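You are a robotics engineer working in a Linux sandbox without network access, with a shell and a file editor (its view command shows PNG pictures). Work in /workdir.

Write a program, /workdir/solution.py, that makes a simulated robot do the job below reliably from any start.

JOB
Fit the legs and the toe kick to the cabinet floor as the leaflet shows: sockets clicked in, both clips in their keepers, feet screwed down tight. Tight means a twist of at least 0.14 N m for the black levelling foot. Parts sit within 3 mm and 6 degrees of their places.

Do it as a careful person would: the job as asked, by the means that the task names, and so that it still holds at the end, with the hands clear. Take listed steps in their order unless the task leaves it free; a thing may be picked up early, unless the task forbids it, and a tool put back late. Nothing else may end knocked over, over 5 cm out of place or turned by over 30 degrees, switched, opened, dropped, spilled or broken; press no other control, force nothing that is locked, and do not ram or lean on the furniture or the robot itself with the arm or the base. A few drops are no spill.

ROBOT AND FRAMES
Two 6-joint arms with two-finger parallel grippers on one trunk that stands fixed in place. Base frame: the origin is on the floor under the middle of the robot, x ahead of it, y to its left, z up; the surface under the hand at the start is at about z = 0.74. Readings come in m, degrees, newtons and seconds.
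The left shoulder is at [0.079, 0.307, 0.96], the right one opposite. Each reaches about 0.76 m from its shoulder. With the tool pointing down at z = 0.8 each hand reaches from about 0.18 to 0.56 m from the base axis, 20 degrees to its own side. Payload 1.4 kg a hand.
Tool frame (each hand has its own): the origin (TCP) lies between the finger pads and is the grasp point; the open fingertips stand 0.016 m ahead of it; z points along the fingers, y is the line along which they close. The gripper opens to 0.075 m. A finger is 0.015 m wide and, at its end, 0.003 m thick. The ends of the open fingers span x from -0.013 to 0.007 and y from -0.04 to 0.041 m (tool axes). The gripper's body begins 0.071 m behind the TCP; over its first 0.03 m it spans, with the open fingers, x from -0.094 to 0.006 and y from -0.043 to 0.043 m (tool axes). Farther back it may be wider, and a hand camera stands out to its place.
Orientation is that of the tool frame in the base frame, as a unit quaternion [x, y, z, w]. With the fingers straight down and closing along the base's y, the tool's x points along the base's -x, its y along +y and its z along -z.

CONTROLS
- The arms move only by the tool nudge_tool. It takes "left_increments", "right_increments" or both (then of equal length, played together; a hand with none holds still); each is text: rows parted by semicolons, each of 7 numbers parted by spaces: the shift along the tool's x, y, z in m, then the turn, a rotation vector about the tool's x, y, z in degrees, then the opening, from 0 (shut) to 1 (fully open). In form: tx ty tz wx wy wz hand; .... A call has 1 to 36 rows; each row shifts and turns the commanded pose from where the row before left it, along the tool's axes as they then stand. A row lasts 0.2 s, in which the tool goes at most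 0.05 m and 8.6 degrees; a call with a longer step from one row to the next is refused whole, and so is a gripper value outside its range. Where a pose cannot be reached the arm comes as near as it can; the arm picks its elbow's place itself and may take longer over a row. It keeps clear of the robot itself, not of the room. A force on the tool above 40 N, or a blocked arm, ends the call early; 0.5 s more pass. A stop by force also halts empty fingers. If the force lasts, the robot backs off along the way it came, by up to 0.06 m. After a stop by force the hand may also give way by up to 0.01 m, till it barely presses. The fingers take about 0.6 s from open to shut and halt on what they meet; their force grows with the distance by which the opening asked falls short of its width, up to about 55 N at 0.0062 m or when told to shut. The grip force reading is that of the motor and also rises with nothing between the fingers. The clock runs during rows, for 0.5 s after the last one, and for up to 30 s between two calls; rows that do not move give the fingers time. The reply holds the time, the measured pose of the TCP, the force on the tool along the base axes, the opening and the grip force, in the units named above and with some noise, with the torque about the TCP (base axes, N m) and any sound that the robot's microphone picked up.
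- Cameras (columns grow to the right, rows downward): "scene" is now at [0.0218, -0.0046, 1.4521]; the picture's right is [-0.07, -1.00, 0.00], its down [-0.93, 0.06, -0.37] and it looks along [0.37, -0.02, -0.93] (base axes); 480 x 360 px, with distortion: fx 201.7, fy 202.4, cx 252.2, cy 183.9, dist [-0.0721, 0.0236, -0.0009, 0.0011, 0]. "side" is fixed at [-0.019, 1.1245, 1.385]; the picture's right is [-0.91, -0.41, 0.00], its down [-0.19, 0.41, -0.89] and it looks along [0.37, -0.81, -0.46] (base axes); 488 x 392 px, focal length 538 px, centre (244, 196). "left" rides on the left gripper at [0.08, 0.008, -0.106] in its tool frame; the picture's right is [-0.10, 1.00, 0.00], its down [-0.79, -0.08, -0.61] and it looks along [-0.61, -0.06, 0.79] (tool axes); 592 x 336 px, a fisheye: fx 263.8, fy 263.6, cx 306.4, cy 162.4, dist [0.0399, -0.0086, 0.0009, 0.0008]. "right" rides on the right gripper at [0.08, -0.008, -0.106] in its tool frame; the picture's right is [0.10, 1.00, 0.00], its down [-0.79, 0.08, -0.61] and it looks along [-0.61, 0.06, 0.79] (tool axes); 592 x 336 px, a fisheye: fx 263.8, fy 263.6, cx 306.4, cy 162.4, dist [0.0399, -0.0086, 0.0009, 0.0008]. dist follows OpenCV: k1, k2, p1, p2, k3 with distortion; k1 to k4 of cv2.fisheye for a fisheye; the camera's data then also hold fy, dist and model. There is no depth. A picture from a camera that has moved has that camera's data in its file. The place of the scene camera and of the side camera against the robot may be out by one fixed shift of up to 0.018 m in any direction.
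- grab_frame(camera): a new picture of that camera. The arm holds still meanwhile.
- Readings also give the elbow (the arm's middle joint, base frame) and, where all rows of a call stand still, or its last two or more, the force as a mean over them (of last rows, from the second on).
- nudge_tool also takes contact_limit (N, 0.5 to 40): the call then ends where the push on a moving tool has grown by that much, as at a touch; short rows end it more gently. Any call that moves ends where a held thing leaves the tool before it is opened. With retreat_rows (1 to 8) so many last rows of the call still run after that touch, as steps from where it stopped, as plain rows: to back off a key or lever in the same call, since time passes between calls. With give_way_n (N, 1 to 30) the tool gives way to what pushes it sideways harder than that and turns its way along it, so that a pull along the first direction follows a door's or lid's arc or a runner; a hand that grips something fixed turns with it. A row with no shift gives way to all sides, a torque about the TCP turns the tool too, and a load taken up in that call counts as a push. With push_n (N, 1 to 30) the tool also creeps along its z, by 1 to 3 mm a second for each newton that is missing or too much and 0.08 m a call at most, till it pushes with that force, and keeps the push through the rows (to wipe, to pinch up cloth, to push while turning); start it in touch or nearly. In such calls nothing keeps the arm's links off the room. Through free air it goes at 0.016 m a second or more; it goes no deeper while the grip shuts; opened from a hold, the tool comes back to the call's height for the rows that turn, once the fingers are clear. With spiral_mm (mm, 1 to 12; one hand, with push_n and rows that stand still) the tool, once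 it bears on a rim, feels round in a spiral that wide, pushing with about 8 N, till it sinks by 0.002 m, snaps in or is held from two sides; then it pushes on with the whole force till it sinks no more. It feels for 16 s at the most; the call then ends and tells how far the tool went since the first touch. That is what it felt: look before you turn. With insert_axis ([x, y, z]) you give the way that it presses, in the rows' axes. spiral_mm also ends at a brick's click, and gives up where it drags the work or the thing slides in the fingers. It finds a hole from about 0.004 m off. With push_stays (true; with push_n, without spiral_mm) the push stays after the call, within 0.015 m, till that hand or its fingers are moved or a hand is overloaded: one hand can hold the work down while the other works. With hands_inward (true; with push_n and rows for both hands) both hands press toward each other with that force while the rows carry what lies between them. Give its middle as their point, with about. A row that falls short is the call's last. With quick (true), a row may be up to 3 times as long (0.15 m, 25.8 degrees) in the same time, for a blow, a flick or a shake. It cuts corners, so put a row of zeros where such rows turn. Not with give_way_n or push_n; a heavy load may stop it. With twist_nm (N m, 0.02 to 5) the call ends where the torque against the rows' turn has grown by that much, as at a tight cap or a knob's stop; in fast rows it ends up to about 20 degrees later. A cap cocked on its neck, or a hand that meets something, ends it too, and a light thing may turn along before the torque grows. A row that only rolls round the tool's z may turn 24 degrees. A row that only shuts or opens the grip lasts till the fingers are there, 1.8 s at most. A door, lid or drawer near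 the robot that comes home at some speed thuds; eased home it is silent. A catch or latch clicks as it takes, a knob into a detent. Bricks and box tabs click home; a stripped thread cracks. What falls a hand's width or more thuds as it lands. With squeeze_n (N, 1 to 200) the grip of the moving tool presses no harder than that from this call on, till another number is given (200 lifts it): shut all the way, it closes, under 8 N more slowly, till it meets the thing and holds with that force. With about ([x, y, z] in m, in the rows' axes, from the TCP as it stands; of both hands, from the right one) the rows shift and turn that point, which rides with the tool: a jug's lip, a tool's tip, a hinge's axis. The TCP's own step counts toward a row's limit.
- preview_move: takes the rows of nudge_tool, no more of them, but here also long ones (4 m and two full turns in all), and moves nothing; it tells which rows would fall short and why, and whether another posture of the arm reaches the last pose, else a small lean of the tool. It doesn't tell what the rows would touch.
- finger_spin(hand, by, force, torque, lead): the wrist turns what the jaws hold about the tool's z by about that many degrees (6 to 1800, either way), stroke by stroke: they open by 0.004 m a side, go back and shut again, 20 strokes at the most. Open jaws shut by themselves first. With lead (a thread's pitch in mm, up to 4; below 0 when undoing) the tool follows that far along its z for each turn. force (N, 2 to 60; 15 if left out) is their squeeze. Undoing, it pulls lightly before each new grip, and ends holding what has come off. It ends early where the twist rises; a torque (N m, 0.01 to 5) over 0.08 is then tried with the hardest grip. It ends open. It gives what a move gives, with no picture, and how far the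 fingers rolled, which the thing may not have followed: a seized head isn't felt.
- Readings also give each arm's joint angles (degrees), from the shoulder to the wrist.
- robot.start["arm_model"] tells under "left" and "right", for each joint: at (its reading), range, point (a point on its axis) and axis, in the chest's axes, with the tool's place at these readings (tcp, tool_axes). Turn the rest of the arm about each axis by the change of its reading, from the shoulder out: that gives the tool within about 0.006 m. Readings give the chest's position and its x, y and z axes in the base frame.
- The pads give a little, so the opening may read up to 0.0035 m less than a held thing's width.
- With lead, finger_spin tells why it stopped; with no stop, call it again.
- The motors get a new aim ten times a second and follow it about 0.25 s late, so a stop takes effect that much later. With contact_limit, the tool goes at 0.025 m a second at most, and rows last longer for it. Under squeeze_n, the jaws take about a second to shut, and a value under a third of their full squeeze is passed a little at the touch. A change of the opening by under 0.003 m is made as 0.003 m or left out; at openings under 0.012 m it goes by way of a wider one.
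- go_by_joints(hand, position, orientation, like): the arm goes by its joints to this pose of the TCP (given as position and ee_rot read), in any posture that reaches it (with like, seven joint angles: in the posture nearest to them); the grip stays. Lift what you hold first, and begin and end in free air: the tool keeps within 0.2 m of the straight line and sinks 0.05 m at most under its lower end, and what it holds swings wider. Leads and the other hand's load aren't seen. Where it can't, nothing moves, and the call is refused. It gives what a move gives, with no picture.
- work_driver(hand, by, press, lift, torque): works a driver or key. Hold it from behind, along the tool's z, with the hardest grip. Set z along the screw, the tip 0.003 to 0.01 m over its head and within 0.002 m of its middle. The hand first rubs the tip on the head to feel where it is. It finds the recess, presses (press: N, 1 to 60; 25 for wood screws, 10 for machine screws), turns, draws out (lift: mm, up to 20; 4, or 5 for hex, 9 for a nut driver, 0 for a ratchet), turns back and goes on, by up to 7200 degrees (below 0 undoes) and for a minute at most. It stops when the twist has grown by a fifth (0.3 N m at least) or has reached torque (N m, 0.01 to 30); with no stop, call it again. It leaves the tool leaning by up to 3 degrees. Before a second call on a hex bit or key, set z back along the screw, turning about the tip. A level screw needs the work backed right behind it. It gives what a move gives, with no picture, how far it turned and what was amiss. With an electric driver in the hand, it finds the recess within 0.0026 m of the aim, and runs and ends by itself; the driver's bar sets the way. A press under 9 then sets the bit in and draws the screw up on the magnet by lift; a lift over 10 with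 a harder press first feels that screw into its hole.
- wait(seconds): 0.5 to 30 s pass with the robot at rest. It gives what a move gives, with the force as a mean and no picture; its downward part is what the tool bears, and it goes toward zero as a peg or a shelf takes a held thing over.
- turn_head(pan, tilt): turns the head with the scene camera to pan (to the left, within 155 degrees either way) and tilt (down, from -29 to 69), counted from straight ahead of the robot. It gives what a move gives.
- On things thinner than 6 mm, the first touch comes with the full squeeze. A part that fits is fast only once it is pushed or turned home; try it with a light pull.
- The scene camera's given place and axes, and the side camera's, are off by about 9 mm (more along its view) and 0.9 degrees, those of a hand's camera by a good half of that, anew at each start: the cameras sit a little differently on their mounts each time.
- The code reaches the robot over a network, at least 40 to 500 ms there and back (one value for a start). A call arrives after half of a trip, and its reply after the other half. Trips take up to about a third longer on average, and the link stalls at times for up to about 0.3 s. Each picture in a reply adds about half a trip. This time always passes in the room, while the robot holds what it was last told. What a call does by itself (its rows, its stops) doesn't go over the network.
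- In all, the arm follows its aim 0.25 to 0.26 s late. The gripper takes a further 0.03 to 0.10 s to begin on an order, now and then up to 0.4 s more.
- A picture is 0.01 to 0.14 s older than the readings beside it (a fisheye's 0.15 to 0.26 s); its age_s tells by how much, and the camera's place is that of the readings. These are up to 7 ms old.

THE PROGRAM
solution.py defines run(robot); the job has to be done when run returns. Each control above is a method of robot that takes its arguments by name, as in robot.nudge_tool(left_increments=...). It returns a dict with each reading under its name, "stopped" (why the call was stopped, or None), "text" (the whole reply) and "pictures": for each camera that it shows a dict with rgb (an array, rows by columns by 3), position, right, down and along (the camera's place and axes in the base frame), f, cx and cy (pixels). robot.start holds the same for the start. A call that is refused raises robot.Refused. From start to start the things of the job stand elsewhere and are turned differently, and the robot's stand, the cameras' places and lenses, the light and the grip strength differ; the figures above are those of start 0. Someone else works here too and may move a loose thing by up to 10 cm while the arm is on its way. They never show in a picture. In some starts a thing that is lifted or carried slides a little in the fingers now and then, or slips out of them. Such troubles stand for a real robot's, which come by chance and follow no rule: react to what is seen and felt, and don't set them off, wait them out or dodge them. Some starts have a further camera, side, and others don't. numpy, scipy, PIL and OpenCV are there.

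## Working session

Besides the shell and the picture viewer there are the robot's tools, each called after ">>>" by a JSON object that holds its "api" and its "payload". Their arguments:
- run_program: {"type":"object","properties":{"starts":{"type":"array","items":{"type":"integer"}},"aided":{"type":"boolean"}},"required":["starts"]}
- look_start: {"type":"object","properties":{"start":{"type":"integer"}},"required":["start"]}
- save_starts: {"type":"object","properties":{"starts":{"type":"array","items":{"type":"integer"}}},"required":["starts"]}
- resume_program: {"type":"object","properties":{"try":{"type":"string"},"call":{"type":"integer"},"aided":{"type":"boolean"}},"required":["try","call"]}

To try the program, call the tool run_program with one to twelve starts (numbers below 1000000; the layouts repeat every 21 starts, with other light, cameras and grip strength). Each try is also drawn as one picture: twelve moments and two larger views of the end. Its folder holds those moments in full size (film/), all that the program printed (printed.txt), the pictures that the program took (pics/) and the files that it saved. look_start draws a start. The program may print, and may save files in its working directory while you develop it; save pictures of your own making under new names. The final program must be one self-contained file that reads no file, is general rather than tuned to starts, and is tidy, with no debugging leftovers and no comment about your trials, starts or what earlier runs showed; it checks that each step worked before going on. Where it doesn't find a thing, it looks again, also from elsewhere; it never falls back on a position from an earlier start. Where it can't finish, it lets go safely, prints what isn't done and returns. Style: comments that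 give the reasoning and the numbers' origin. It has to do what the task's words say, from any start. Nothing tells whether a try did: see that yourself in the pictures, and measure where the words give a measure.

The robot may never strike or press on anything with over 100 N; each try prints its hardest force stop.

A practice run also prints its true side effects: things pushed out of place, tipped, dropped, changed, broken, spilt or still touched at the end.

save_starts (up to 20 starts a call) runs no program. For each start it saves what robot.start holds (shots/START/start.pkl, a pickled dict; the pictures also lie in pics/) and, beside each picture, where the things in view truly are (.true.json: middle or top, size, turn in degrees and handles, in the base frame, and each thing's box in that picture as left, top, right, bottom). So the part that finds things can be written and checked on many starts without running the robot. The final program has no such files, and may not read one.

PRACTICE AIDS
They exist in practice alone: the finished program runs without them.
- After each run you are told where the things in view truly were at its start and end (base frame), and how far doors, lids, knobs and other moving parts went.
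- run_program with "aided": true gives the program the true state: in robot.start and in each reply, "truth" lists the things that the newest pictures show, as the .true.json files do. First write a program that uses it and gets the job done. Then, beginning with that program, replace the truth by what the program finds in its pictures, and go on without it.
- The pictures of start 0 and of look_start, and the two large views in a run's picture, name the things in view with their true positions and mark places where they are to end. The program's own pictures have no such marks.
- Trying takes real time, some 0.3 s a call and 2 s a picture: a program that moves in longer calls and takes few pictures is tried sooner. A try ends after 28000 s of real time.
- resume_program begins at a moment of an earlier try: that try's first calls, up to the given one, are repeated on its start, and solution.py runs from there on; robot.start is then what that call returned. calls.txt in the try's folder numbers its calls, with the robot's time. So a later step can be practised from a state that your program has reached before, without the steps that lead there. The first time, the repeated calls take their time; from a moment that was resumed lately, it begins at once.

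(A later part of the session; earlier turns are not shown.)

```bash
cd /workdir; cat src/p5_world.py
```

```text
# ------------------------------------------------------------------------------- calibration

class Calibration:
    """A Kalman filter over all that is off: for each arm its base, its joints' fixed errors,
    their errors that come and go with the posture, and the camera's mount; the head camera's
    mount; and the panel's pose. It also stands for the panel as the holder of fitted parts."""

    SIZE = 60
    FIXED = {"left": slice(0, 6), "right": slice(24, 30)}
    PASSING = {"left": slice(6, 12), "right": slice(30, 36)}
    BASE = {"left": slice(12, 18), "right": slice(36, 42)}
    MOUNT = {"left": slice(18, 24), "right": slice(42, 48), "scene": slice(48, 54)}
    PLACE = slice(54, 60)
    # Degrees. The task gives 2 to 6 at the fingertips; nearly all of it sits in the wrist.
    FIXED_SPREAD = np.array([0.5, 0.6, 0.6, 3, 3, 3])
    PASSING_SPREAD = np.array([0.07, 0.1, 0.1, 0.18, 0.18, 0.18])

    def __init__(self):
        self.x, self.P, self.panel = np.zeros(self.SIZE), np.zeros((self.SIZE,) * 2), None
        self.last_joints = {}
        for name in SIDES:
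            self.restart(self.FIXED[name], np.diag(self.FIXED_SPREAD ** 2))
            self.restart(self.PASSING[name], np.diag(self.PASSING_SPREAD ** 2))
            self.restart(self.BASE[name], spread((12, 4, 4), (0.4, 0.5, 0.2)))
            self.restart(self.MOUNT[name], spread((3, 3, 6), 0.4))
        self.restart(self.MOUNT["scene"], spread((9, 9, 14), 0.9))

    def restart(self, part, cov):
        self.x[part] = self.P[part] = self.P[:, part] = 0
        self.P[part, part] = cov

    def set_panel(self, X):
        self.panel = X
        self.restart(self.PLACE, spread((20, 20, 1), (0.1, 0.1, 3)))

    def loosen_panel(self, millimetres, degrees):
        self.P[self.PLACE, self.PLACE] += spread((millimetres, millimetres, 0), (0, 0, degrees))

    @property
    def pose(self):
        return self.panel @ twist(self.x[self.PLACE])

    def offsets(self, name, x=None):
        x = self.x if x is None else x
        return x[self.FIXED[name]] + x[self.PASSING[name]]

    def base(self, name, x=None):
        at = shoulder(SIDES[name])
        return shift(at) @ twist((self.x if x is None else x)[self.BASE[name]]) @ shift(-at)

    def correction(self, name, q, x=None):
        """What turns a pose as read into the true one."""
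        read, true = tool_at(SIDES[name], [q, q + self.offsets(name, x)])
        return self.base(name, x) @ true @ inverse(read)

    def mounted(self, view, x=None):
        return view.given @ twist((self.x if x is None else x)[self.MOUNT[view.name]])

    def camera(self, view, x=None):
        if view.name not in SIDES:
            return self.mounted(view, x)
        return self.correction(view.name, view.joints, x) @ self.mounted(view, x)

    def panel_in(self, view, x):
        return inverse(self.camera(view, x)) @ self.panel @ twist(x[self.PLACE])

    def base_in(self, view, x):
        return inverse(self.camera(view, x))

    def tool_in(self, view, x=None):
        return inverse(self.mounted(view, x)) @ view.tool

    def moved(self, name, q):
        """The passing errors are forgotten over some 30 degrees of travel."""
        keep = np.exp(-0.02 - norm(q - self.last_joints.get(name, q)) / 30)
        part = self.PASSING[name]
        self.last_joints[name] = q
        self.x[part] *= keep
        self.P[part] *= keep
        self.P[:, part] *= keep
        self.P[part, part] += (1 - keep ** 2) * np.diag(self.PASSING_SPREAD ** 2)

    def linear(self, predict, view, x):
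        X, H = predict(view, x), np.zeros((6, self.SIZE))
        parts = [table[view.name] for table in (self.FIXED, self.PASSING, self.BASE, self.MOUNT)
                 if view.name in table]
        for k in np.r_[(*parts, self.PLACE)]:
            D = inverse(X) @ predict(view, x + 1e-6 * np.eye(self.SIZE)[k])
            H[:, k] = D[[0, 1, 2, 2, 0, 1], [3, 3, 3, 1, 2, 0]] / 1e-6
        return X, H

    def expect(self, predict, view):
        """The pose in the camera that predict gives, and its covariance."""
        X, H = self.linear(predict, view, self.x)
        return X, H @ self.P @ H.T

    def learn(self, predict, view, fit):
        # Neighbouring edge points share their errors, hence half the information and a floor.
        noise = np.linalg.inv(fit.info / 2 + np.eye(6)) + spread_in(spread(0.15, 0.04), fit.X)
        X, cov = self.expect(predict, view)
        miss = untwist(inverse(X) @ fit.X)
        if view.name in SIDES and miss @ np.linalg.solve(cov + noise, miss) > 20:
            # A surprise: under load or at full stretch the joints give way by up to a degree.
            part = self.PASSING[view.name]
            self.P[part, part] += np.diag((5 * self.PASSING_SPREAD) ** 2)
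        x = self.x
        for _ in range(3):
            X, H = self.linear(predict, view, x)
            gain = self.P @ H.T @ np.linalg.inv(H @ self.P @ H.T + noise)
            before, x = x, self.x + gain @ (untwist(inverse(X) @ fit.X) + H @ (x - self.x))
            if np.abs(H @ (x - before)).max() < 0.005:
                break
        rest = np.eye(self.SIZE) - gain @ H
        self.x, self.P = x, rest @ self.P @ rest.T + gain @ noise @ gain.T
        view.pose = self.camera(view)


# ------------------------------------------------------------------------------- height maps
# Seen from above, in cells of 2 mm; rows run along x.

CELL, MAP_CORNER, MAP_SHAPE = 0.002, np.array([-0.1, -0.85]), (575, 850)
MAP_XY = MAP_CORNER + CELL * np.stack(np.indices(MAP_SHAPE), -1)
# The slab that carries the arms; it can overhang the table.
PLATFORM = Shape([box((-74, 166), (-430, 430), (797, 857), BLACK)], DARK)


def cells(points):
    k = ((points[..., :2] - MAP_CORNER) / CELL + 0.5).astype(np.int32)
    return np.clip(k[..., 0], 0, MAP_SHAPE[0] - 1), np.clip(k[..., 1], 0, MAP_SHAPE[1] - 1)


def largest(mask):
    _, labels, stats, _ = cv2.connectedComponentsWithStats(mask.astype(np.uint8))
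    return labels == 1 + stats[1:, cv2.CC_STAT_AREA].argmax() if len(stats) > 1 else labels > 0


def filled(mask):
    """The convex hull of a mask."""
    out = np.zeros(mask.shape, np.uint8)
    if mask.any():
        cv2.fillConvexPoly(out, cv2.convexHull(cv2.findNonZero(mask.astype(np.uint8))), 1)
    return out > 0


def stamp(heights, shape, X):
    """Raise a height map to the tops of a shape's solids."""
    for solid in shape.solids:
        points = carry(X, solid.points)
        hull = cv2.convexHull(np.stack(cells(points)[::-1], -1))
        x, y, w, h = cv2.boundingRect(hull)
        patch = cv2.fillConvexPoly(np.zeros((h, w), np.float32), hull - np.int32([x, y]),
                                   float(points[:, 2].max()))
        np.maximum(heights[y:y + h, x:x + w], patch, out=heights[y:y + h, x:x + w])


class Obstacles:
    """A height map, widened by each of some clearances."""

    CLEARANCES = (0.002, 0.004, 0.008, 0.014, 0.022)

    def __init__(self, heights):
        self.maps = []
        for step in np.diff((0,) + self.CLEARANCES):
            heights = cv2.dilate(heights, disc(round(step / CELL)))
            self.maps.append(heights)

    def level(self, points, margin):
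        """How many of the clearances each cloud keeps while it stays a margin above the map."""
        rows, columns = cells(points)
        flat, z = rows * MAP_SHAPE[1] + columns, points[..., 2] - margin
        level, alive = np.zeros(len(points), int), np.arange(len(points))
        for heights in self.maps:
            alive = alive[(z[alive] > heights.ravel()[flat[alive]]).all(-1)]
            level[alive] += 1
        return level


# ------------------------------------------------------------------------------------- scene

class Scene:
    """What is known of the table, and the ways to learn it from pictures."""

    def __init__(self, robot):
        self.robot, self.calibration = robot, Calibration()
        self.arms, self.things, self.mats = {}, [], {}
        self.mat = self.fixed = None
        self.numbers = itertools.count()
        self.snapped, self.last_loss = False, np.array([0.2, 0, TABLE])

    @property
    def panel(self):
        return self.calibration.pose

    def loose(self, kind=None):
        return [t for t in self.things if t.holder is None and kind in (None, t.kind)]

    def missing(self):
        return [k for k in LEAFLET_ORDER if sum(t.kind is k for t in self.things) < k.count]

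    def heights(self, without=()):
        heights = self.fixed.copy()
        stamp(heights, PANEL, self.panel)
        for thing in self.things:
            if thing not in without and thing.holder in (None, self.calibration):
                stamp(heights, thing.kind.shape, thing.pose)
        return heights

    def support(self, point):
        """Height of the level on which a thing at this point would rest."""
        x, y, _ = np.abs(carry(inverse(self.panel), point))
        return self.panel[2, 3] if x < 0.19 and y < 0.12 else TABLE

    def picture(self, name):
        arm = self.arms.get(name)
        if arm:
            # A picture is up to 0.26 s old, and a stretched arm is slow to come to rest.
            arm.call("wait", seconds=0.5 if arm.joints[2] > 45 else 2)
        view = View(self.robot.grab_frame(camera=name)["pictures"][name], self.mats.get(name))
        view.name, view.number, self.mats[name] = name, next(self.numbers), view.mat
        if arm:
            view.joints, view.tool, view.width = arm.joints, arm.read_pose, arm.width
            view.given = arm.read_pose @ arm.mount
            self.calibration.moved(name, arm.joints)
        view.pose = self.calibration.camera(view)
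        return view

    def standing(self, without=()):
        """All that is known, with its pose."""
        posed = [(PLATFORM, LEVEL)] + [(t.kind.shape, t.pose) for t in self.things if t not in without]
        if self.calibration.panel is not None and PANEL not in without:
            posed.append((PANEL, self.panel))
        return posed

    def bodies(self, view, without=()):
        """All that is known to stand in a picture, posed in its camera's frame."""
        posed = [(shape, inverse(view.pose) @ X) for shape, X in self.standing(without)]
        if view.name in SIDES:
            tool = self.calibration.tool_in(view)
            posed.append((HOUSING, tool))
            posed += [(FINGERS[s], tool @ shift([0, s * view.width / 2, 0])) for s in FINGERS]
        return [(shape, X) for shape, X in posed if carry(X, shape.middle)[2] > -shape.radius]

    # -- calibrating

    def see_fingers(self, view):
        """The fingers' place in the picture tells how the camera sits on its mount."""
        X, cov = self.calibration.expect(self.calibration.tool_in, view)
        fit = best_fit(view, finger_pair(view.width), X, cov + spread(0.3, 0.1), [(HOUSING, X)], 10)
        if fit.quality > 0.45:
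            self.calibration.learn(self.calibration.tool_in, view, fit)

    def see_platform(self, view):
        """The robot's own platform tells how the head camera sits."""
        X, cov = self.calibration.expect(self.calibration.base_in, view)
        fit = max((Fit(view, PLATFORM, X, 1.5 * cov, seed=seed) for seed in range(8)), key=lambda f: f.score)
        if fit.quality > 0.5:
            self.calibration.learn(self.calibration.base_in, view, fit)

    def fit_panel(self, view, slack=(0.3, 0.05)):
        X, cov = self.calibration.expect(self.calibration.panel_in, view)
        cov = 1.5 * cov + spread((slack[0], slack[0], 0.3), (0.05, 0.05, slack[1])) + spread_in(spread(2, 0.3), X)
        return best_fit(view, PANEL, X, cov, self.bodies(view, [PANEL]), 5, enough=0.55)

    def see_panel(self, view):
        """Calibrate on the panel, allowing for a shove if it is not where it was.
        None if too little of it can show in this picture."""
        for slack in ((0.3, 0.05), (4, 1.5)):
            fit = self.fit_panel(view, slack)
            if fit.outline.weight.sum() < 40:
                return None
            if fit.quality > 0.45 and fit.score > 0.4:
                if slack[0] > 1:
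                    self.calibration.loosen_panel(*slack)
                self.calibration.learn(self.calibration.panel_in, view, fit)
                return True
        return False

    # -- the whole table, from the head

    def from_above(self, view, layer, z):
        """A layer of the picture as a map of the level z."""
        uv = view.show(np.dstack([MAP_XY, np.full(MAP_SHAPE, z)])).astype(np.float32)
        return cv2.remap(layer.astype(np.float32), uv, None, cv2.INTER_LINEAR)

    def map_mat(self, view):
        """The mat, and the leaflet: the large white area that reaches into it from behind."""
        green = np.uint8(self.from_above(view, view.classes[MAT], TABLE) > 0.5)
        green = cv2.morphologyEx(green, cv2.MORPH_OPEN, disc(6))
        mat = filled(green & largest(cv2.dilate(green, disc(30))))
        # It may go on for some 6 cm where the platform hides it.
        hidden = self.from_above(view, view.cover([(PLATFORM, inverse(view.pose))], 3), TABLE) > 0.5
        mat |= hidden & np.roll(mat, -30, 0)
        white = (self.from_above(view, view.classes[WHITE], TABLE) > 0.5) & mat & (MAP_XY[..., 0] > 0.4)
        self.leaflet = np.uint8(filled(largest(cv2.morphologyEx(np.uint8(white), cv2.MORPH_CLOSE, disc(3)))))
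        self.mat = cv2.erode(np.uint8(mat), disc(5)) > cv2.dilate(self.leaflet, disc(3))

    def find_panel(self, view):
        """The best match of a wooden rectangle, then the way round that suits its holes."""
        wood = self.from_above(view, view.classes[WOOD], TABLE + PANEL_THICKNESS) * self.mat
        wood, matches = wood[::2, ::2].astype(np.float32), []
        for heading in range(0, 180, 3):
            x, y, _ = np.abs(carry(rot(2, -heading), grid((-240, 240), (-240, 240), (0, 0), 4))).T
            outside = np.maximum(x - 0.19, y - 0.12).reshape(121, 121)
            match = cv2.filter2D(wood, -1, np.float32(np.where(outside < 0, 1, -1.0 * (outside < 0.016))))
            matches.append((match.max(), heading, np.unravel_index(match.argmax(), match.shape)))
        _, heading, cell = max(matches)
        X = shift([*MAP_XY[::2, ::2][cell], TABLE + PANEL_THICKNESS]) @ rot(2, heading)
        holes = mm(*((x + peg, y, 0) for x, y in SOCKET_PLACES for peg in (-24, 24)))
        cov, others = spread((4, 4, 8), (0.7, 0.7, 1.5)), self.bodies(view, [PANEL, *self.things])
        fit = best_fit(view, PANEL, inverse(view.pose) @ X, cov, others)
        if self.calibration.panel is None:
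            half = min(rot(2, [0, 180]),
                       key=lambda R: lookup(view.tone, view.pixels(carry(fit.X @ R, holes)))[:, 0].sum())
        else:
            half = min(rot(2, [0, 180]), key=lambda R: gap(X @ R, self.panel)[1])
        fit = best_fit(view, PANEL, fit.X @ half, cov, others)
        if fit.quality < 0.35:
            raise Trouble("the panel is not to be seen")
        self.calibration.set_panel(X @ half)
        self.calibration.learn(self.calibration.panel_in, view, fit)

    def map_fixtures(self, view):
        """Heights of what never moves: the table, the wooden holders, leaflet and platform."""
        self.fixed = np.full(MAP_SHAPE, TABLE, np.float32)
        wood = view.classes[WOOD] * ~view.cover(self.bodies(view, self.loose(SOCKETS) + self.loose(FEET)), 3)
        wood = ((self.from_above(view, wood, TABLE + 0.012) > 0.5) & self.mat).astype(np.uint8)
        wood = cv2.morphologyEx(cv2.morphologyEx(wood, cv2.MORPH_OPEN, disc(3)), cv2.MORPH_CLOSE, disc(13))
        # The sockets' rack is broad and 14 mm high, the feet's channel narrow and 19 mm.
        rack = cv2.dilate(cv2.morphologyEx(wood, cv2.MORPH_OPEN, disc(14)), disc(8))
        self.fixed += wood * np.where(rack, 0.014, 0.019)
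        # The leaflet leans back by about 35 degrees and is 0.25 m high.
        behind = np.cumsum(cv2.dilate(self.leaflet, disc(2)), 0) * CELL
        behind = np.where(behind > 0, np.cumsum(behind > 0, 0) * CELL, 0)
        self.fixed += np.where(behind > 0, np.minimum(0.02 + 1.7 * behind, 0.3), 0)
        stamp(self.fixed, PLATFORM, LEVEL)

    # -- single things

    def see(self, view, thing, *slacks, least=0.42):
        """Measure a thing near its known pose. True if the picture bears it out. A wider slack
        is tried unless a narrower one has fitted plainly, and has to fit distinctly better."""
        guess, best = inverse(view.pose) @ thing.pose, None
        held = thing.holder in self.arms.values()
        # The glossy board, and a part in the hand's shade, take on the colours around them.
        colour = 0.3 if thing.kind is BOARDS or held else 0.6
        for slack in slacks:
            fit = best_fit(view, thing.kind.shape, guess, thing.cov + slack, self.bodies(view, [thing]), 3)
            if fit.score > least and fit.support > 15 and fit.colours()[0] > colour:
                best, least = fit, fit.score + 0.05
                if fit.score > 0.68:
                    break
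        if best is None:
            return False
        if not (held and thing.kind is BOARDS):
            best = best.scanned(thing.kind.subtle)
        X = best.X.copy()
        if thing.kind in (SOCKETS, LEGS, CLIPS):
            # From near by, their bevelled edges make these seem 1.3 mm farther off than they are.
            X[:3, 3] -= 0.0013 * unit(carry(X, thing.kind.shape.middle))
        thing.put(view.pose @ X)
        thing.cov, thing.seen_from, thing.seen_in = best.narrowed(), norm(X[:3, 3]), view.number
        return True

    def see_standing(self, view, thing, millimetres, degrees):
        """Measure a thing that is known to stand upright on the table or the panel."""
        X = thing.pose
        thing.put(shift([*X[:2, 3], self.support(X[:3, 3])]) @ rot(2, thing.heading))
        thing.cov[2:5] = thing.cov[:, 2:5] = 0
        return self.see(view, thing, spread((millimetres, millimetres, 0.5), (0.15, 0.15, degrees)), least=0.5)

    def unhidden(self, eye, thing, bodies):
        """Which of a thing's points these bodies leave in sight of an eye."""
        points = carry(inverse(eye) @ thing.pose, thing.kind.points)
        return cast([(shape, inverse(eye) @ X) for shape, X in bodies], unit(points))[0] > norm(points) - 0.003

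    def in_view(self, view, thing):
        """The share of a thing that nothing known hides and that lies inside the picture."""
        points = carry(inverse(view.pose) @ thing.pose, thing.kind.points)
        bodies = [(shape, view.pose @ X) for shape, X in self.bodies(view, [thing])]
        return (self.unhidden(view.pose, thing, bodies) & view.inside(view.pixels(points)) & (points[:, 2] > 0)).mean()

    def has_left(self, view, thing):
        """Whether a thing's place is in plain view and lacks its colour."""
        mask = view.silhouette(thing.kind.shape, inverse(view.pose) @ thing.pose) > 0
        return self.in_view(view, thing) > 0.6 and view.likeness(thing.kind.shape)[mask].mean() < 0.45

    def resting_slack(self, thing, millimetres, degrees):
        """Doubt about a resting thing: mostly in its place and heading."""
        return spread_in(spread((millimetres, millimetres, 1.5), (1, 1, degrees)),
                         inverse(upright(thing.pose)))

    def review(self, view, near=0.42):
        """Measure again the loose things in plain view, forget those that are not there, and
        find those that are missing."""
        for thing in sorted(self.loose(), key=lambda t: norm(t.middle - view.pose[:3, 3])):
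            distance = norm(thing.middle - view.pose[:3, 3])
            shown = self.in_view(view, thing) if distance < near else 0
            if thing.kind is BOARDS:
                if shown > 0.2:
                    self.see_standing(view, thing, 3, 1)
            # Kind and rest are decided anew whenever the camera has come much nearer.
            elif shown > 0.8 and (distance < 0.7 * thing.seen_from
                                  or not self.see(view, thing, self.resting_slack(thing, 2.5, 3), least=0.5)):
                self.things.remove(thing)
        self.find(view, SMALL_KINDS, near)
        # A leg, foot or clip that seems nearly upright is so exactly, as nothing could prop it.
        for thing in self.loose():
            if thing.seen_in == view.number and thing.kind in (LEGS, FEET, CLIPS) and tilt(thing.pose) < 9:
                middle = thing.kind.shape.middle
                thing.put(shift(thing.middle) @ rot(2, thing.heading) @ shift(-middle))

    def find(self, view, kinds, near):
        """Explain the blobs of these kinds' colours that no known thing accounts for."""
        uv = np.dstack(np.meshgrid(*(np.arange(1.5, n, 4) for n in view.size)))
        ground = view.on_level(uv, TABLE + 0.015)
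        allowed = self.mat[cells(ground)] & view.inside(uv, 0) & (norm(ground - view.pose[:3, 3]) < near + 0.15)
        allowed = np.kron(allowed, np.ones((4, 4), bool)) \
            & ~view.cover(self.bodies(view, [] if kinds == (BOARDS,) else [PANEL]), 2)
        tried = np.zeros_like(allowed)
        likeness = np.max([view.likeness(k.shape) for k in kinds], 0)
        for _ in range(24):
            mask = cv2.morphologyEx(np.uint8((likeness > 0.5) & allowed & ~tried), cv2.MORPH_OPEN,
                                    disc(3 if view.fisheye else 1))
            blob = largest(mask)
            if not blob.any():
                return
            centre = np.argwhere(blob).mean(0)[::-1]
            reach = norm(view.on_level(centre, TABLE + 0.02) - view.pose[:3, 3])
            # The smallest part, a clip on its side, shows some 900 square mm.
            small = blob.sum() * (reach / view.focal[0]) ** 2 < 4e-4
            thing = None if small or reach > near else self.explain(view, blob, allowed, kinds)
            if thing is None:
                tried |= blob
                continue
            thing.seen_in = view.number
            self.add(thing)
            allowed &= ~view.cover([(thing.kind.shape, inverse(view.pose) @ thing.pose)], 2)
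            if kinds == (BOARDS,):
                return

    def add(self, thing):
        """Two things cannot share a place; and one too many means that another has gone."""
        for old in self.loose():
            if norm(old.middle - thing.middle) < (0.06 if old.seen_from > 0.6 > thing.seen_from
                                                  and old.kind is thing.kind else 0.025):
                self.things.remove(old)
        self.things.append(thing)

    def explain(self, view, blob, allowed, kinds):
        """The kind and resting pose that best explain a blob, or a part of it."""
        x, y, w, h = cv2.boundingRect(np.uint8(blob))
        centre, to_camera = np.argwhere(blob).mean(0)[::-1], inverse(view.pose)
        floor = self.support(view.on_level(centre, TABLE + 0.03))
        others, fits = self.bodies(view), []
        for kind in kinds:
            shape, likeness = kind.shape, view.likeness(kind.shape)
            if (likeness[blob] > 0.7).mean() < 0.15:
                continue
            pixels = view.focal[0] / norm(view.on_level(centre, floor + 0.04) - view.pose[:3, 3])
            half = int(1.25 * shape.radius * pixels) + 2
            votes = np.pad((2 * likeness - 1) * allowed, half).astype(np.float32)
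            window, matches = votes[y:y + h + 2 * half, x:x + w + 2 * half], []
            for R, unusual in kind.poses(3 if kind is BOARDS else 15):
                middle = carry(R, shape.middle)

                def pose_at(uv):
                    return shift(view.on_level(uv, floor + middle[2]) - middle) @ R

                template = view.silhouette(shape, to_camera @ pose_at(centre), centre - half, (2 * half + 1,) * 2)
                match = cv2.matchTemplate(window, np.float32(template), cv2.TM_CCORR)
                _, most, _, at = cv2.minMaxLoc(match)
                matches.append((most / blob.sum() - unusual, unusual, pose_at(np.add(at, (x, y)) * 1.0)))
            chosen = []
            for value, unusual, X in sorted(matches, key=lambda m: -m[0]):
                if len(chosen) < 4 and all(min(gap(X @ S, Y)[1] for S in kind.alike) > 22 for Y in chosen):
                    chosen.append(X)
                    fits.append((value, unusual, kind, X))
        best = None
        for value, unusual, kind, X in sorted(fits, key=lambda f: -f[0])[:7]:
            turn = 2 if kind is BOARDS else 7
            cov = spread_in(spread((3, 3, 4), (2, 2, turn)), inverse(upright(X) @ shift(kind.shape.middle)))
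            fit = Fit(view, kind.shape, to_camera @ X, cov, others, 3)
            share, shown, shading = fit.colours()
            mask = view.silhouette(kind.shape, fit.X) * allowed
            value = ((2 * view.likeness(kind.shape) - 1) * mask).sum() / blob.sum()
            value = 0.7 * value + fit.score + 0.5 * share + 0.3 * shading - unusual
            if fit.score > 0.42 and share > 0.7 and shown > 0.55 and fit.support > 10 + 15 * view.fisheye \
                    and (best is None or value > best[0]):
                best = value, kind, fit
        if best is None:
            return None
        kind, fit = best[1], best[2].scanned(best[1].subtle)
        return Thing(kind, view.pose @ fit.X, fit.narrowed(), norm(fit.X[:3, 3]))
```

```bash
cd /workdir; cat src/p1_geometry.py src/p2_shapes.py
```

```text
"""Fit sockets, legs, toe kick, clips and feet to a cabinet floor panel.

The joints are soft and their readings are off by degrees, while the fits leave a millimetre or
two. So every pose that matters is measured in a hand camera, by laying the outline of a solid
model on the picture: the part before it is taken, the part in the fingers, and its seat. The
panel, whose holes make a good target, calibrates arms and cameras as the work goes on.

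Lengths are in metres, angles in degrees (twists: radians), poses are 4 x 4 matrices.
"""
import copy
import itertools

import cv2
import numpy as np
from scipy.spatial import ConvexHull, cKDTree
from scipy.spatial.transform import Rotation

cv2.setNumThreads(1)

TABLE = 0.74
UP = np.array([0.0, 0.0, 1.0])
LEVEL = np.eye(4)


class Trouble(Exception):
    """A step went wrong; the message says what was seen or felt."""


# ---------------------------------------------------------------------------------- geometry

def mm(*values):
    return np.array(values, float) / 1000


def norm(v):
    return np.linalg.norm(v, axis=-1)


def unit(v):
    return v / (norm(v)[..., None] + 1e-12)


def shift(p):
    p = np.asarray(p, float)
    M = np.tile(np.eye(4), p.shape[:-1] + (1, 1))
    M[..., :3, 3] = p
    return M


def rot(axis, degrees):
    """Turn about the x, y or z axis (0, 1, 2); an array of angles gives a stack."""
    a = np.radians(degrees)
    i, j = (axis + 1) % 3, (axis + 2) % 3
    M = np.tile(np.eye(4), np.shape(a) + (1, 1))
    M[..., i, i] = M[..., j, j] = np.cos(a)
    M[..., j, i] = np.sin(a)
    M[..., i, j] = -np.sin(a)
    return M


def inverse(M):
    N = np.array(M)
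    N[..., :3, :3] = np.swapaxes(M[..., :3, :3], -1, -2)
    N[..., :3, 3] = -(N[..., :3, :3] @ M[..., :3, 3:])[..., 0]
    return N


def carry(M, points):
    """Points of frame M in M's parent frame; a stack of poses gives a stack of clouds."""
    moved = np.asarray(points) @ np.swapaxes(M[..., :3, :3], -1, -2)
    return moved + (M[:3, 3] if M.ndim == 2 else M[..., None, :3, 3])


def twist(d):
    """The pose of a small motion: three shifts, then a rotation vector."""
    M = shift(d[:3])
    M[:3, :3] = cv2.Rodrigues(np.array(d[3:], float))[0]
    return M


def untwist(M):
    return np.r_[M[:3, 3], Rotation.from_matrix(M[:3, :3]).as_rotvec()]


def gap(A, B):
    """Distance and angle between two poses."""
    d = untwist(inverse(A) @ B)
    return norm(d[:3]), np.degrees(norm(d[3:]))


def between(A, B, count):
    """Poses on the straight way from A to B, without A."""
    d = untwist(inverse(A) @ B)
    return [A @ twist(d * k / count) for k in range(1, count + 1)]


def spread(millimetres, degrees):
    """Covariance of a twist from its standard deviations."""
    return np.diag(np.r_[np.broadcast_to(millimetres, 3) / 1000,
                         np.radians(np.broadcast_to(degrees, 3))] ** 2)


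def spread_in(cov, X):
    """The covariance of a frame's twist, as that of a body fixed at X in this frame."""
    N = inverse(X)
    A = np.kron(np.eye(2), N[:3, :3])
    A[:3, 3:] = np.cross(N[:3, 3], N[:3, :3].T).T
    return A @ cov @ A.T


def upright(X):
    """The level frame at X's origin that has the base's axes, seen from X."""
    return inverse(X) @ shift(X[:3, 3])


def tilt(X):
    return np.degrees(np.arccos(np.clip(X[..., 2, 2], -1, 1)))


# -------------------------------------------------------------------------------- kinematics
# Link lengths and ranges are those of robot.start["arm_model"]. The six joints that move are
# counted alike for both arms: azimuth, shoulder, elbow, wrist pitch, wrist yaw and roll.

SIDES = {"left": 1, "right": -1}
UPPER_ARM, FOREARM, WRIST_LINK = 0.264, np.hypot(0.245, 0.06), 0.074
ELBOW_KINK = np.degrees(np.arctan2(0.06, 0.245))
WRIST_TO_TCP = np.array([0.044, 0.0, 0.1663])
# The elbow keeps 10 degrees from straight, where the arm's readings are not to be trusted.
JOINT_LOW = np.array([-148, -88, ELBOW_KINK + 10, -88, -88, -118])
JOINT_HIGH = np.array([148, 118, 175, 88, 88, 118])
DOWN = rot(1, 180)


def shoulder(side):
    return np.array([0.06, 0.3 * side, 0.96])


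def hand_pose(point, heading, pitch):
    """Tool at a point, fingers down and then swung up by pitch toward the heading."""
    return shift(point) @ rot(2, heading) @ rot(1, -np.asarray(pitch)) @ DOWN


def arm_chain(side, q):
    """Elbow, wrist pitch axis, wrist centre and tool pose for joint angles q."""
    q = np.asarray(q, float)
    pitch = 180 - q[..., 1:4].sum(-1)
    a = np.radians(np.stack([q[..., 1], q[..., 1] + q[..., 2] - ELBOW_KINK, 180 - pitch], -1))
    links = np.array([UPPER_ARM, FOREARM, WRIST_LINK])
    out, up = 0.02 + np.cumsum(links * np.sin(a), -1), np.cumsum(links * np.cos(a), -1)
    azimuth = np.radians(q[..., :1])
    points = shoulder(side) + np.stack([out * np.cos(azimuth), out * np.sin(azimuth), up], -1)
    tool = (shift(points[..., 2, :]) @ rot(2, q[..., 0]) @ rot(1, -pitch) @ rot(0, q[..., 4])
            @ rot(2, q[..., 5]) @ DOWN @ shift(WRIST_TO_TCP))
    return points, tool


def tool_at(side, q):
    return arm_chain(side, q)[1]


def joints_for(side, M):
    """Elbow-up joint angles for tool poses; the elbow reads under its range when out of reach."""
    R = M[..., :3, :3]
    w = M[..., :3, 3] - R @ WRIST_TO_TCP - shoulder(side)
    azimuth = np.arctan2(w[..., 1], w[..., 0])
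    c, s = np.cos(azimuth)[..., None], np.sin(azimuth)[..., None]
    ahead, across = c * R[..., 0, :] + s * R[..., 1, :], c * R[..., 1, :] - s * R[..., 0, :]
    pitch = np.arctan2(ahead[..., 2], -R[..., 2, 2])
    out = norm(w[..., :2]) - 0.02 - WRIST_LINK * np.sin(pitch)
    up = w[..., 2] + WRIST_LINK * np.cos(pitch)
    cosine = (out ** 2 + up ** 2 - UPPER_ARM ** 2 - FOREARM ** 2) / (2 * UPPER_ARM * FOREARM)
    bend = np.arccos(np.clip(cosine, -1, 1))
    lift = np.arctan2(out, up) - np.arctan2(FOREARM * np.sin(bend),
                                            UPPER_ARM + FOREARM * np.cos(bend))
    elbow = bend + np.radians(ELBOW_KINK) - np.maximum(cosine - 1, 0)
    return np.degrees(np.stack([azimuth, lift, elbow, np.pi - pitch - lift - elbow,
                                np.arcsin(np.clip(across[..., 2], -1, 1)),
                                np.arctan2(-across[..., 0], across[..., 1])], -1))


def joint_room(q):
    """Degrees to the nearest end of a range. The last degrees of the elbow add no reach,
    so they count less."""
    room = np.minimum(q - JOINT_LOW, JOINT_HIGH - q)
    return (room * [1, 1, 0.4, 1, 1, 1]).min(-1)


def jacobian(side, q, point):
    """Shift of a point of the tool and turn of the tool (base axes) for a radian of each joint."""
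    M = tool_at(side, q)
    moved = tool_at(side, q + np.degrees(1e-5) * np.eye(6))
    turned = moved[:, :3, :3] @ M[:3, :3].T
    return np.vstack([(carry(moved, [point])[:, 0] - carry(M, point)).T,
                      turned[:, 2, 1], turned[:, 0, 2], turned[:, 1, 0]]) / 1e-5


# ------------------------------------------------------------------------------------ solids
# Each solid can be hit by rays and can list the edges that it shows to an eye.

MAT, WOOD, BLACK, GREY, BLUE, BROWN, WHITE, FINGER = range(8)


def line(a, b, step):
    count = max(1, int(norm(b - a) / step))
    return a + np.outer((np.arange(count) + 0.5) / count, b - a), np.tile(unit(b - a), (count, 1))


def circle(centre, radius, step, u=np.eye(3)[0], v=np.eye(3)[1]):
    a = np.linspace(0, 2 * np.pi, max(12, int(2 * np.pi * radius / step)), endpoint=False)[:, None]
    return centre + radius * (np.cos(a) * u + np.sin(a) * v), np.cos(a) * v - np.sin(a) * u


class Convex:
    def __init__(self, corners, stuff):
        hull = ConvexHull(corners)
        faces = hull.equations
        self.stuff = stuff
        self.planes = faces[np.unique(faces.round(5) + 0.0, axis=0, return_index=True)[1]]
        self.lines = [corners[np.intersect1d(hull.simplices[i], hull.simplices[j])]
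                      for i in range(len(faces)) for j in hull.neighbors[i]
                      if i < j and faces[i, :3] @ faces[j, :3] < 0.97]
        # Points along the edges too, as the fisheye bends long ones.
        self.points = np.vstack([corners] + [line(a, b, 0.03)[0] for a, b in self.lines])

    def hit(self, eye, rays):
        slope = rays @ self.planes[:, :3].T
        slope[np.abs(slope) < 1e-9] = 1e-9
        t = -(self.planes[:, :3] @ eye + self.planes[:, 3]) / slope
        entries = np.where(slope < 0, t, -np.inf)
        entry = entries.max(1)
        struck = (entry > 0) & (entry < np.where(slope > 0, t, np.inf).min(1))
        return np.where(struck, entry, np.inf), self.planes[entries.argmax(1), :3]

    def edges(self, eye, step):
        return [line(a, b, step) for a, b in self.lines]


def box(x, y, z, stuff):
    """A box between pairs of bounds in mm."""
    return Convex(mm(*itertools.product(x, y, z)), stuff)


class Tube:
    """An upright cylinder, perhaps with a bore (mm)."""

    def __init__(self, xy, radius, z, stuff, bore=0):
        self.centre, self.z, self.stuff = mm(*xy, 0), mm(*z), stuff
        self.radius, self.bore = mm(radius, bore)
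        self.points = np.vstack([circle(self.centre + h * UP, self.radius, 0.007)[0]
                                 for h in self.z])

    def hit(self, eye, rays):
        eye = eye - self.centre
        t = (self.z[int(eye[2] > self.z[1])] - eye[2]) / (rays[:, 2] + 1e-12)
        off = norm(eye[:2] + t[:, None] * rays[:, :2])
        t = np.where((t > 0) & (off <= self.radius) & (off >= self.bore), t, np.inf)
        normal = np.tile(np.sign(eye[2] - self.z[1]) * UP, (len(rays), 1))
        a, b = (rays[:, :2] ** 2).sum(1) + 1e-12, rays[:, :2] @ eye[:2]
        for radius, side in ((self.radius, -1), (self.bore, 1))[:1 + (self.bore > 0)]:
            square = b * b - a * (eye[:2] @ eye[:2] - radius ** 2)
            wall = (side * np.sqrt(np.maximum(square, 0)) - b) / a
            p = eye + wall[:, None] * rays
            m = (square > 0) & (wall > 0) & (wall < t) & (p[:, 2] >= self.z[0]) \
                & (p[:, 2] <= self.z[1])
            t[m], normal[m] = wall[m], -side * p[m] * [1, 1, 0] / radius
        return t, normal

    def edges(self, eye, step):
        ends = self.centre + np.outer(self.z, UP)
        if self.z[1] - self.z[0] < 0.001:
            return [circle(ends[1], self.radius, step)]
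        found = [circle(end, self.radius, step) for end in ends]
        if self.bore:
            found += [circle(end, self.bore, step) for end in ends]
        v = (eye - self.centre)[:2]
        if norm(v) > self.radius:
            for a in np.arctan2(v[1], v[0]) + np.array([1, -1]) * np.arccos(self.radius / norm(v)):
                found.append(line(*(ends + self.radius * np.array([np.cos(a), np.sin(a), 0])), step))
        return found


class Ball:
    def __init__(self, centre, radius, stuff):
        self.centre, self.radius, self.stuff = mm(*centre), radius / 1000, stuff
        self.points = self.centre + self.radius * np.vstack([np.eye(3), -np.eye(3)])

    def hit(self, eye, rays):
        eye = eye - self.centre
        b = rays @ eye
        square = b * b - eye @ eye + self.radius ** 2
        t = -b - np.sqrt(np.maximum(square, 0))
        return np.where((square > 0) & (t > 0), t, np.inf), (eye + t[:, None] * rays) / self.radius

    def edges(self, eye, step):
        w = unit(eye - self.centre)
        u = unit(np.cross(w, [0.01, 0.02, 1]))
        return [circle(self.centre, self.radius, step, u, np.cross(w, u))]


class Shape:
    """Solids that belong together. Looks gives how far each colour class speaks for it."""

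    def __init__(self, solids, looks):
        self.solids = solids
        self.looks = np.array([looks.get(k, 0) for k in range(FINGER)], np.float32)
        self.points = np.vstack([s.points for s in solids])
        self.middle = (self.points.min(0) + self.points.max(0)) / 2
        self.radius = norm(self.points - self.middle).max()


def cast(bodies, rays):
    """Distance, stuff, body number and normal of what rays from the origin meet first."""
    depth, normal = np.full(len(rays), 9.0), -rays
    stuff, who = np.full(len(rays), MAT), np.full(len(rays), -1)
    for i, (shape, X) in enumerate(bodies):
        c = carry(X, shape.middle)
        near = np.flatnonzero(c @ c - np.maximum(rays @ c, 0) ** 2 < shape.radius ** 2
                              if c @ c > shape.radius ** 2 else np.ones(len(rays)))
        if len(near):
            eye, local = inverse(X)[:3, 3], rays[near] @ X[:3, :3]
            for solid in shape.solids:
                t, n = solid.hit(eye, local)
                m = t < depth[near]
                j = near[m]
                depth[j], stuff[j], who[j], normal[j] = t[m], solid.stuff, i, n[m] @ X[:3, :3].T
    return depth, stuff, who, normal


# ------------------------------------------------------------------------------------- parts
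# Sizes in mm, measured in close pictures. Origins: the panel's top, the underside of the
# socket's plate, and the lower end of leg, foot, clip and board, each as it is when fitted.

PANEL_THICKNESS = 0.018
SOCKET_PLACES = [(x, y) for y in (80, -45) for x in (-130, 130)]
DARK = {BLACK: 1, BROWN: 0.7, GREY: 0.6}

# The long edge on the toe kick's side has a dark band.
PANEL = Shape([box((-190, 190), (-119.5, 120), (-18, 0), WOOD),
               box((-190, 190), (-120, -119.5), (-18, -0.05), BLACK)]
              + [Tube((x + peg, y), 4.5, (-0.5, 0.05), BLACK)
                 for x, y in SOCKET_PLACES for peg in (-24, 24)], {WOOD: 1})
SOCKET = Shape([box((-34.8, 34.8), (-21.8, 21.8), (0, 4.5), BLACK)]
               + [box(*sides[::order], (4.5, 22), BLACK) for order in (1, -1)
                  for sides in (((-21, 21), (13.2, 21)), ((-21, 21), (-21, -13.2)))]
               + [Tube((x, 0), 4, (-7, 0), BLACK) for x in (-24, 24)]
               + [Ball((x, 0, -7), 4, BLACK) for x in (-24, 24)], DARK)
LEG = Shape([box((-11, 11), (-11, 11), (0, 16), GREY), Tube((0, 0), 15.9, (16, 77.7), GREY, 10.4)],
            {GREY: 1, BLACK: 0.6, WHITE: 0.3})
FOOT = Shape([Tube((0, 0), 9.3, (0, 17.5), BLACK), Tube((0, 0), 23.3, (17.5, 31.3), BLACK)], DARK)
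CLIP = Shape([Tube((0, 0), 21.3, (0, 20), BLUE, 16.5), box((-10.2, 10.2), (-42.8, -18), (15.5, 20), BLUE),
              box((-10.2, 10.2), (-42.8, -38.5), (0, 15.5), BLUE)], {BLUE: 1})
# Brown front and top, bare back with a loop, the keeper, for each front leg.
BOARD = Shape([box((-190, 190), (-7.3, 7.8), (0, 84.5), WOOD),
               box((-190, 190), (-7.8, -7.3), (0, 85), BROWN),
               box((-190, 190), (-7.8, 7.8), (84.5, 85), BROWN)]
              + [box(np.add(x, span), y, (18, 32), BLACK) for x in (-130, 130)
                 for span, y in (((-14, 14), (7.8, 10.5)), ((-14, 14), (18, 20.5)),
                                 ((-14, -11.5), (8, 20)), ((11.5, 14), (8, 20)))],
              {BROWN: 1, BLACK: 0.8, WOOD: 1})

# A finger is a wedge: (z, back x, front x, thickness) of its sections, in the tool frame.
FINGER_SECTIONS = [(16.5, 2, 4, 3.4), (12.5, -9.5, 4.4, 3.8), (-13, -26, 7, 6.5),
                   (-45, -47, 10.3, 16), (-57, -62, 11.5, 20), (-66, -92, 12, 21)]


def finger(side, sections):
    rings = [[(x, side * y, z) for x in (back, front) for y in (0, thick)]
             for z, back, front, thick in sections]
    return [Convex(mm(*itertools.chain(*rings[k:k + 3])), FINGER)
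            for k in range(0, len(rings) - 1, 2)]


HAND_LOOKS = {BLACK: 1, GREY: 1, BROWN: 0.7}
FINGERS = {side: Shape(finger(side, FINGER_SECTIONS[:5]), HAND_LOOKS) for side in (1, -1)}
# Wider than the real housing: what lies near its outline is left out of all fits.
HOUSING = Shape([box((-94, 14), (-68, 68), (-130, -53), FINGER)], HAND_LOOKS)


def finger_pair(width):
    """Both fingers as one shape, to find the camera's place on its mount."""
    return Shape([Convex(s.points + [0, side * width / 2, 0], FINGER)
                  for side in FINGERS for s in FINGERS[side].solids], HAND_LOOKS)
```

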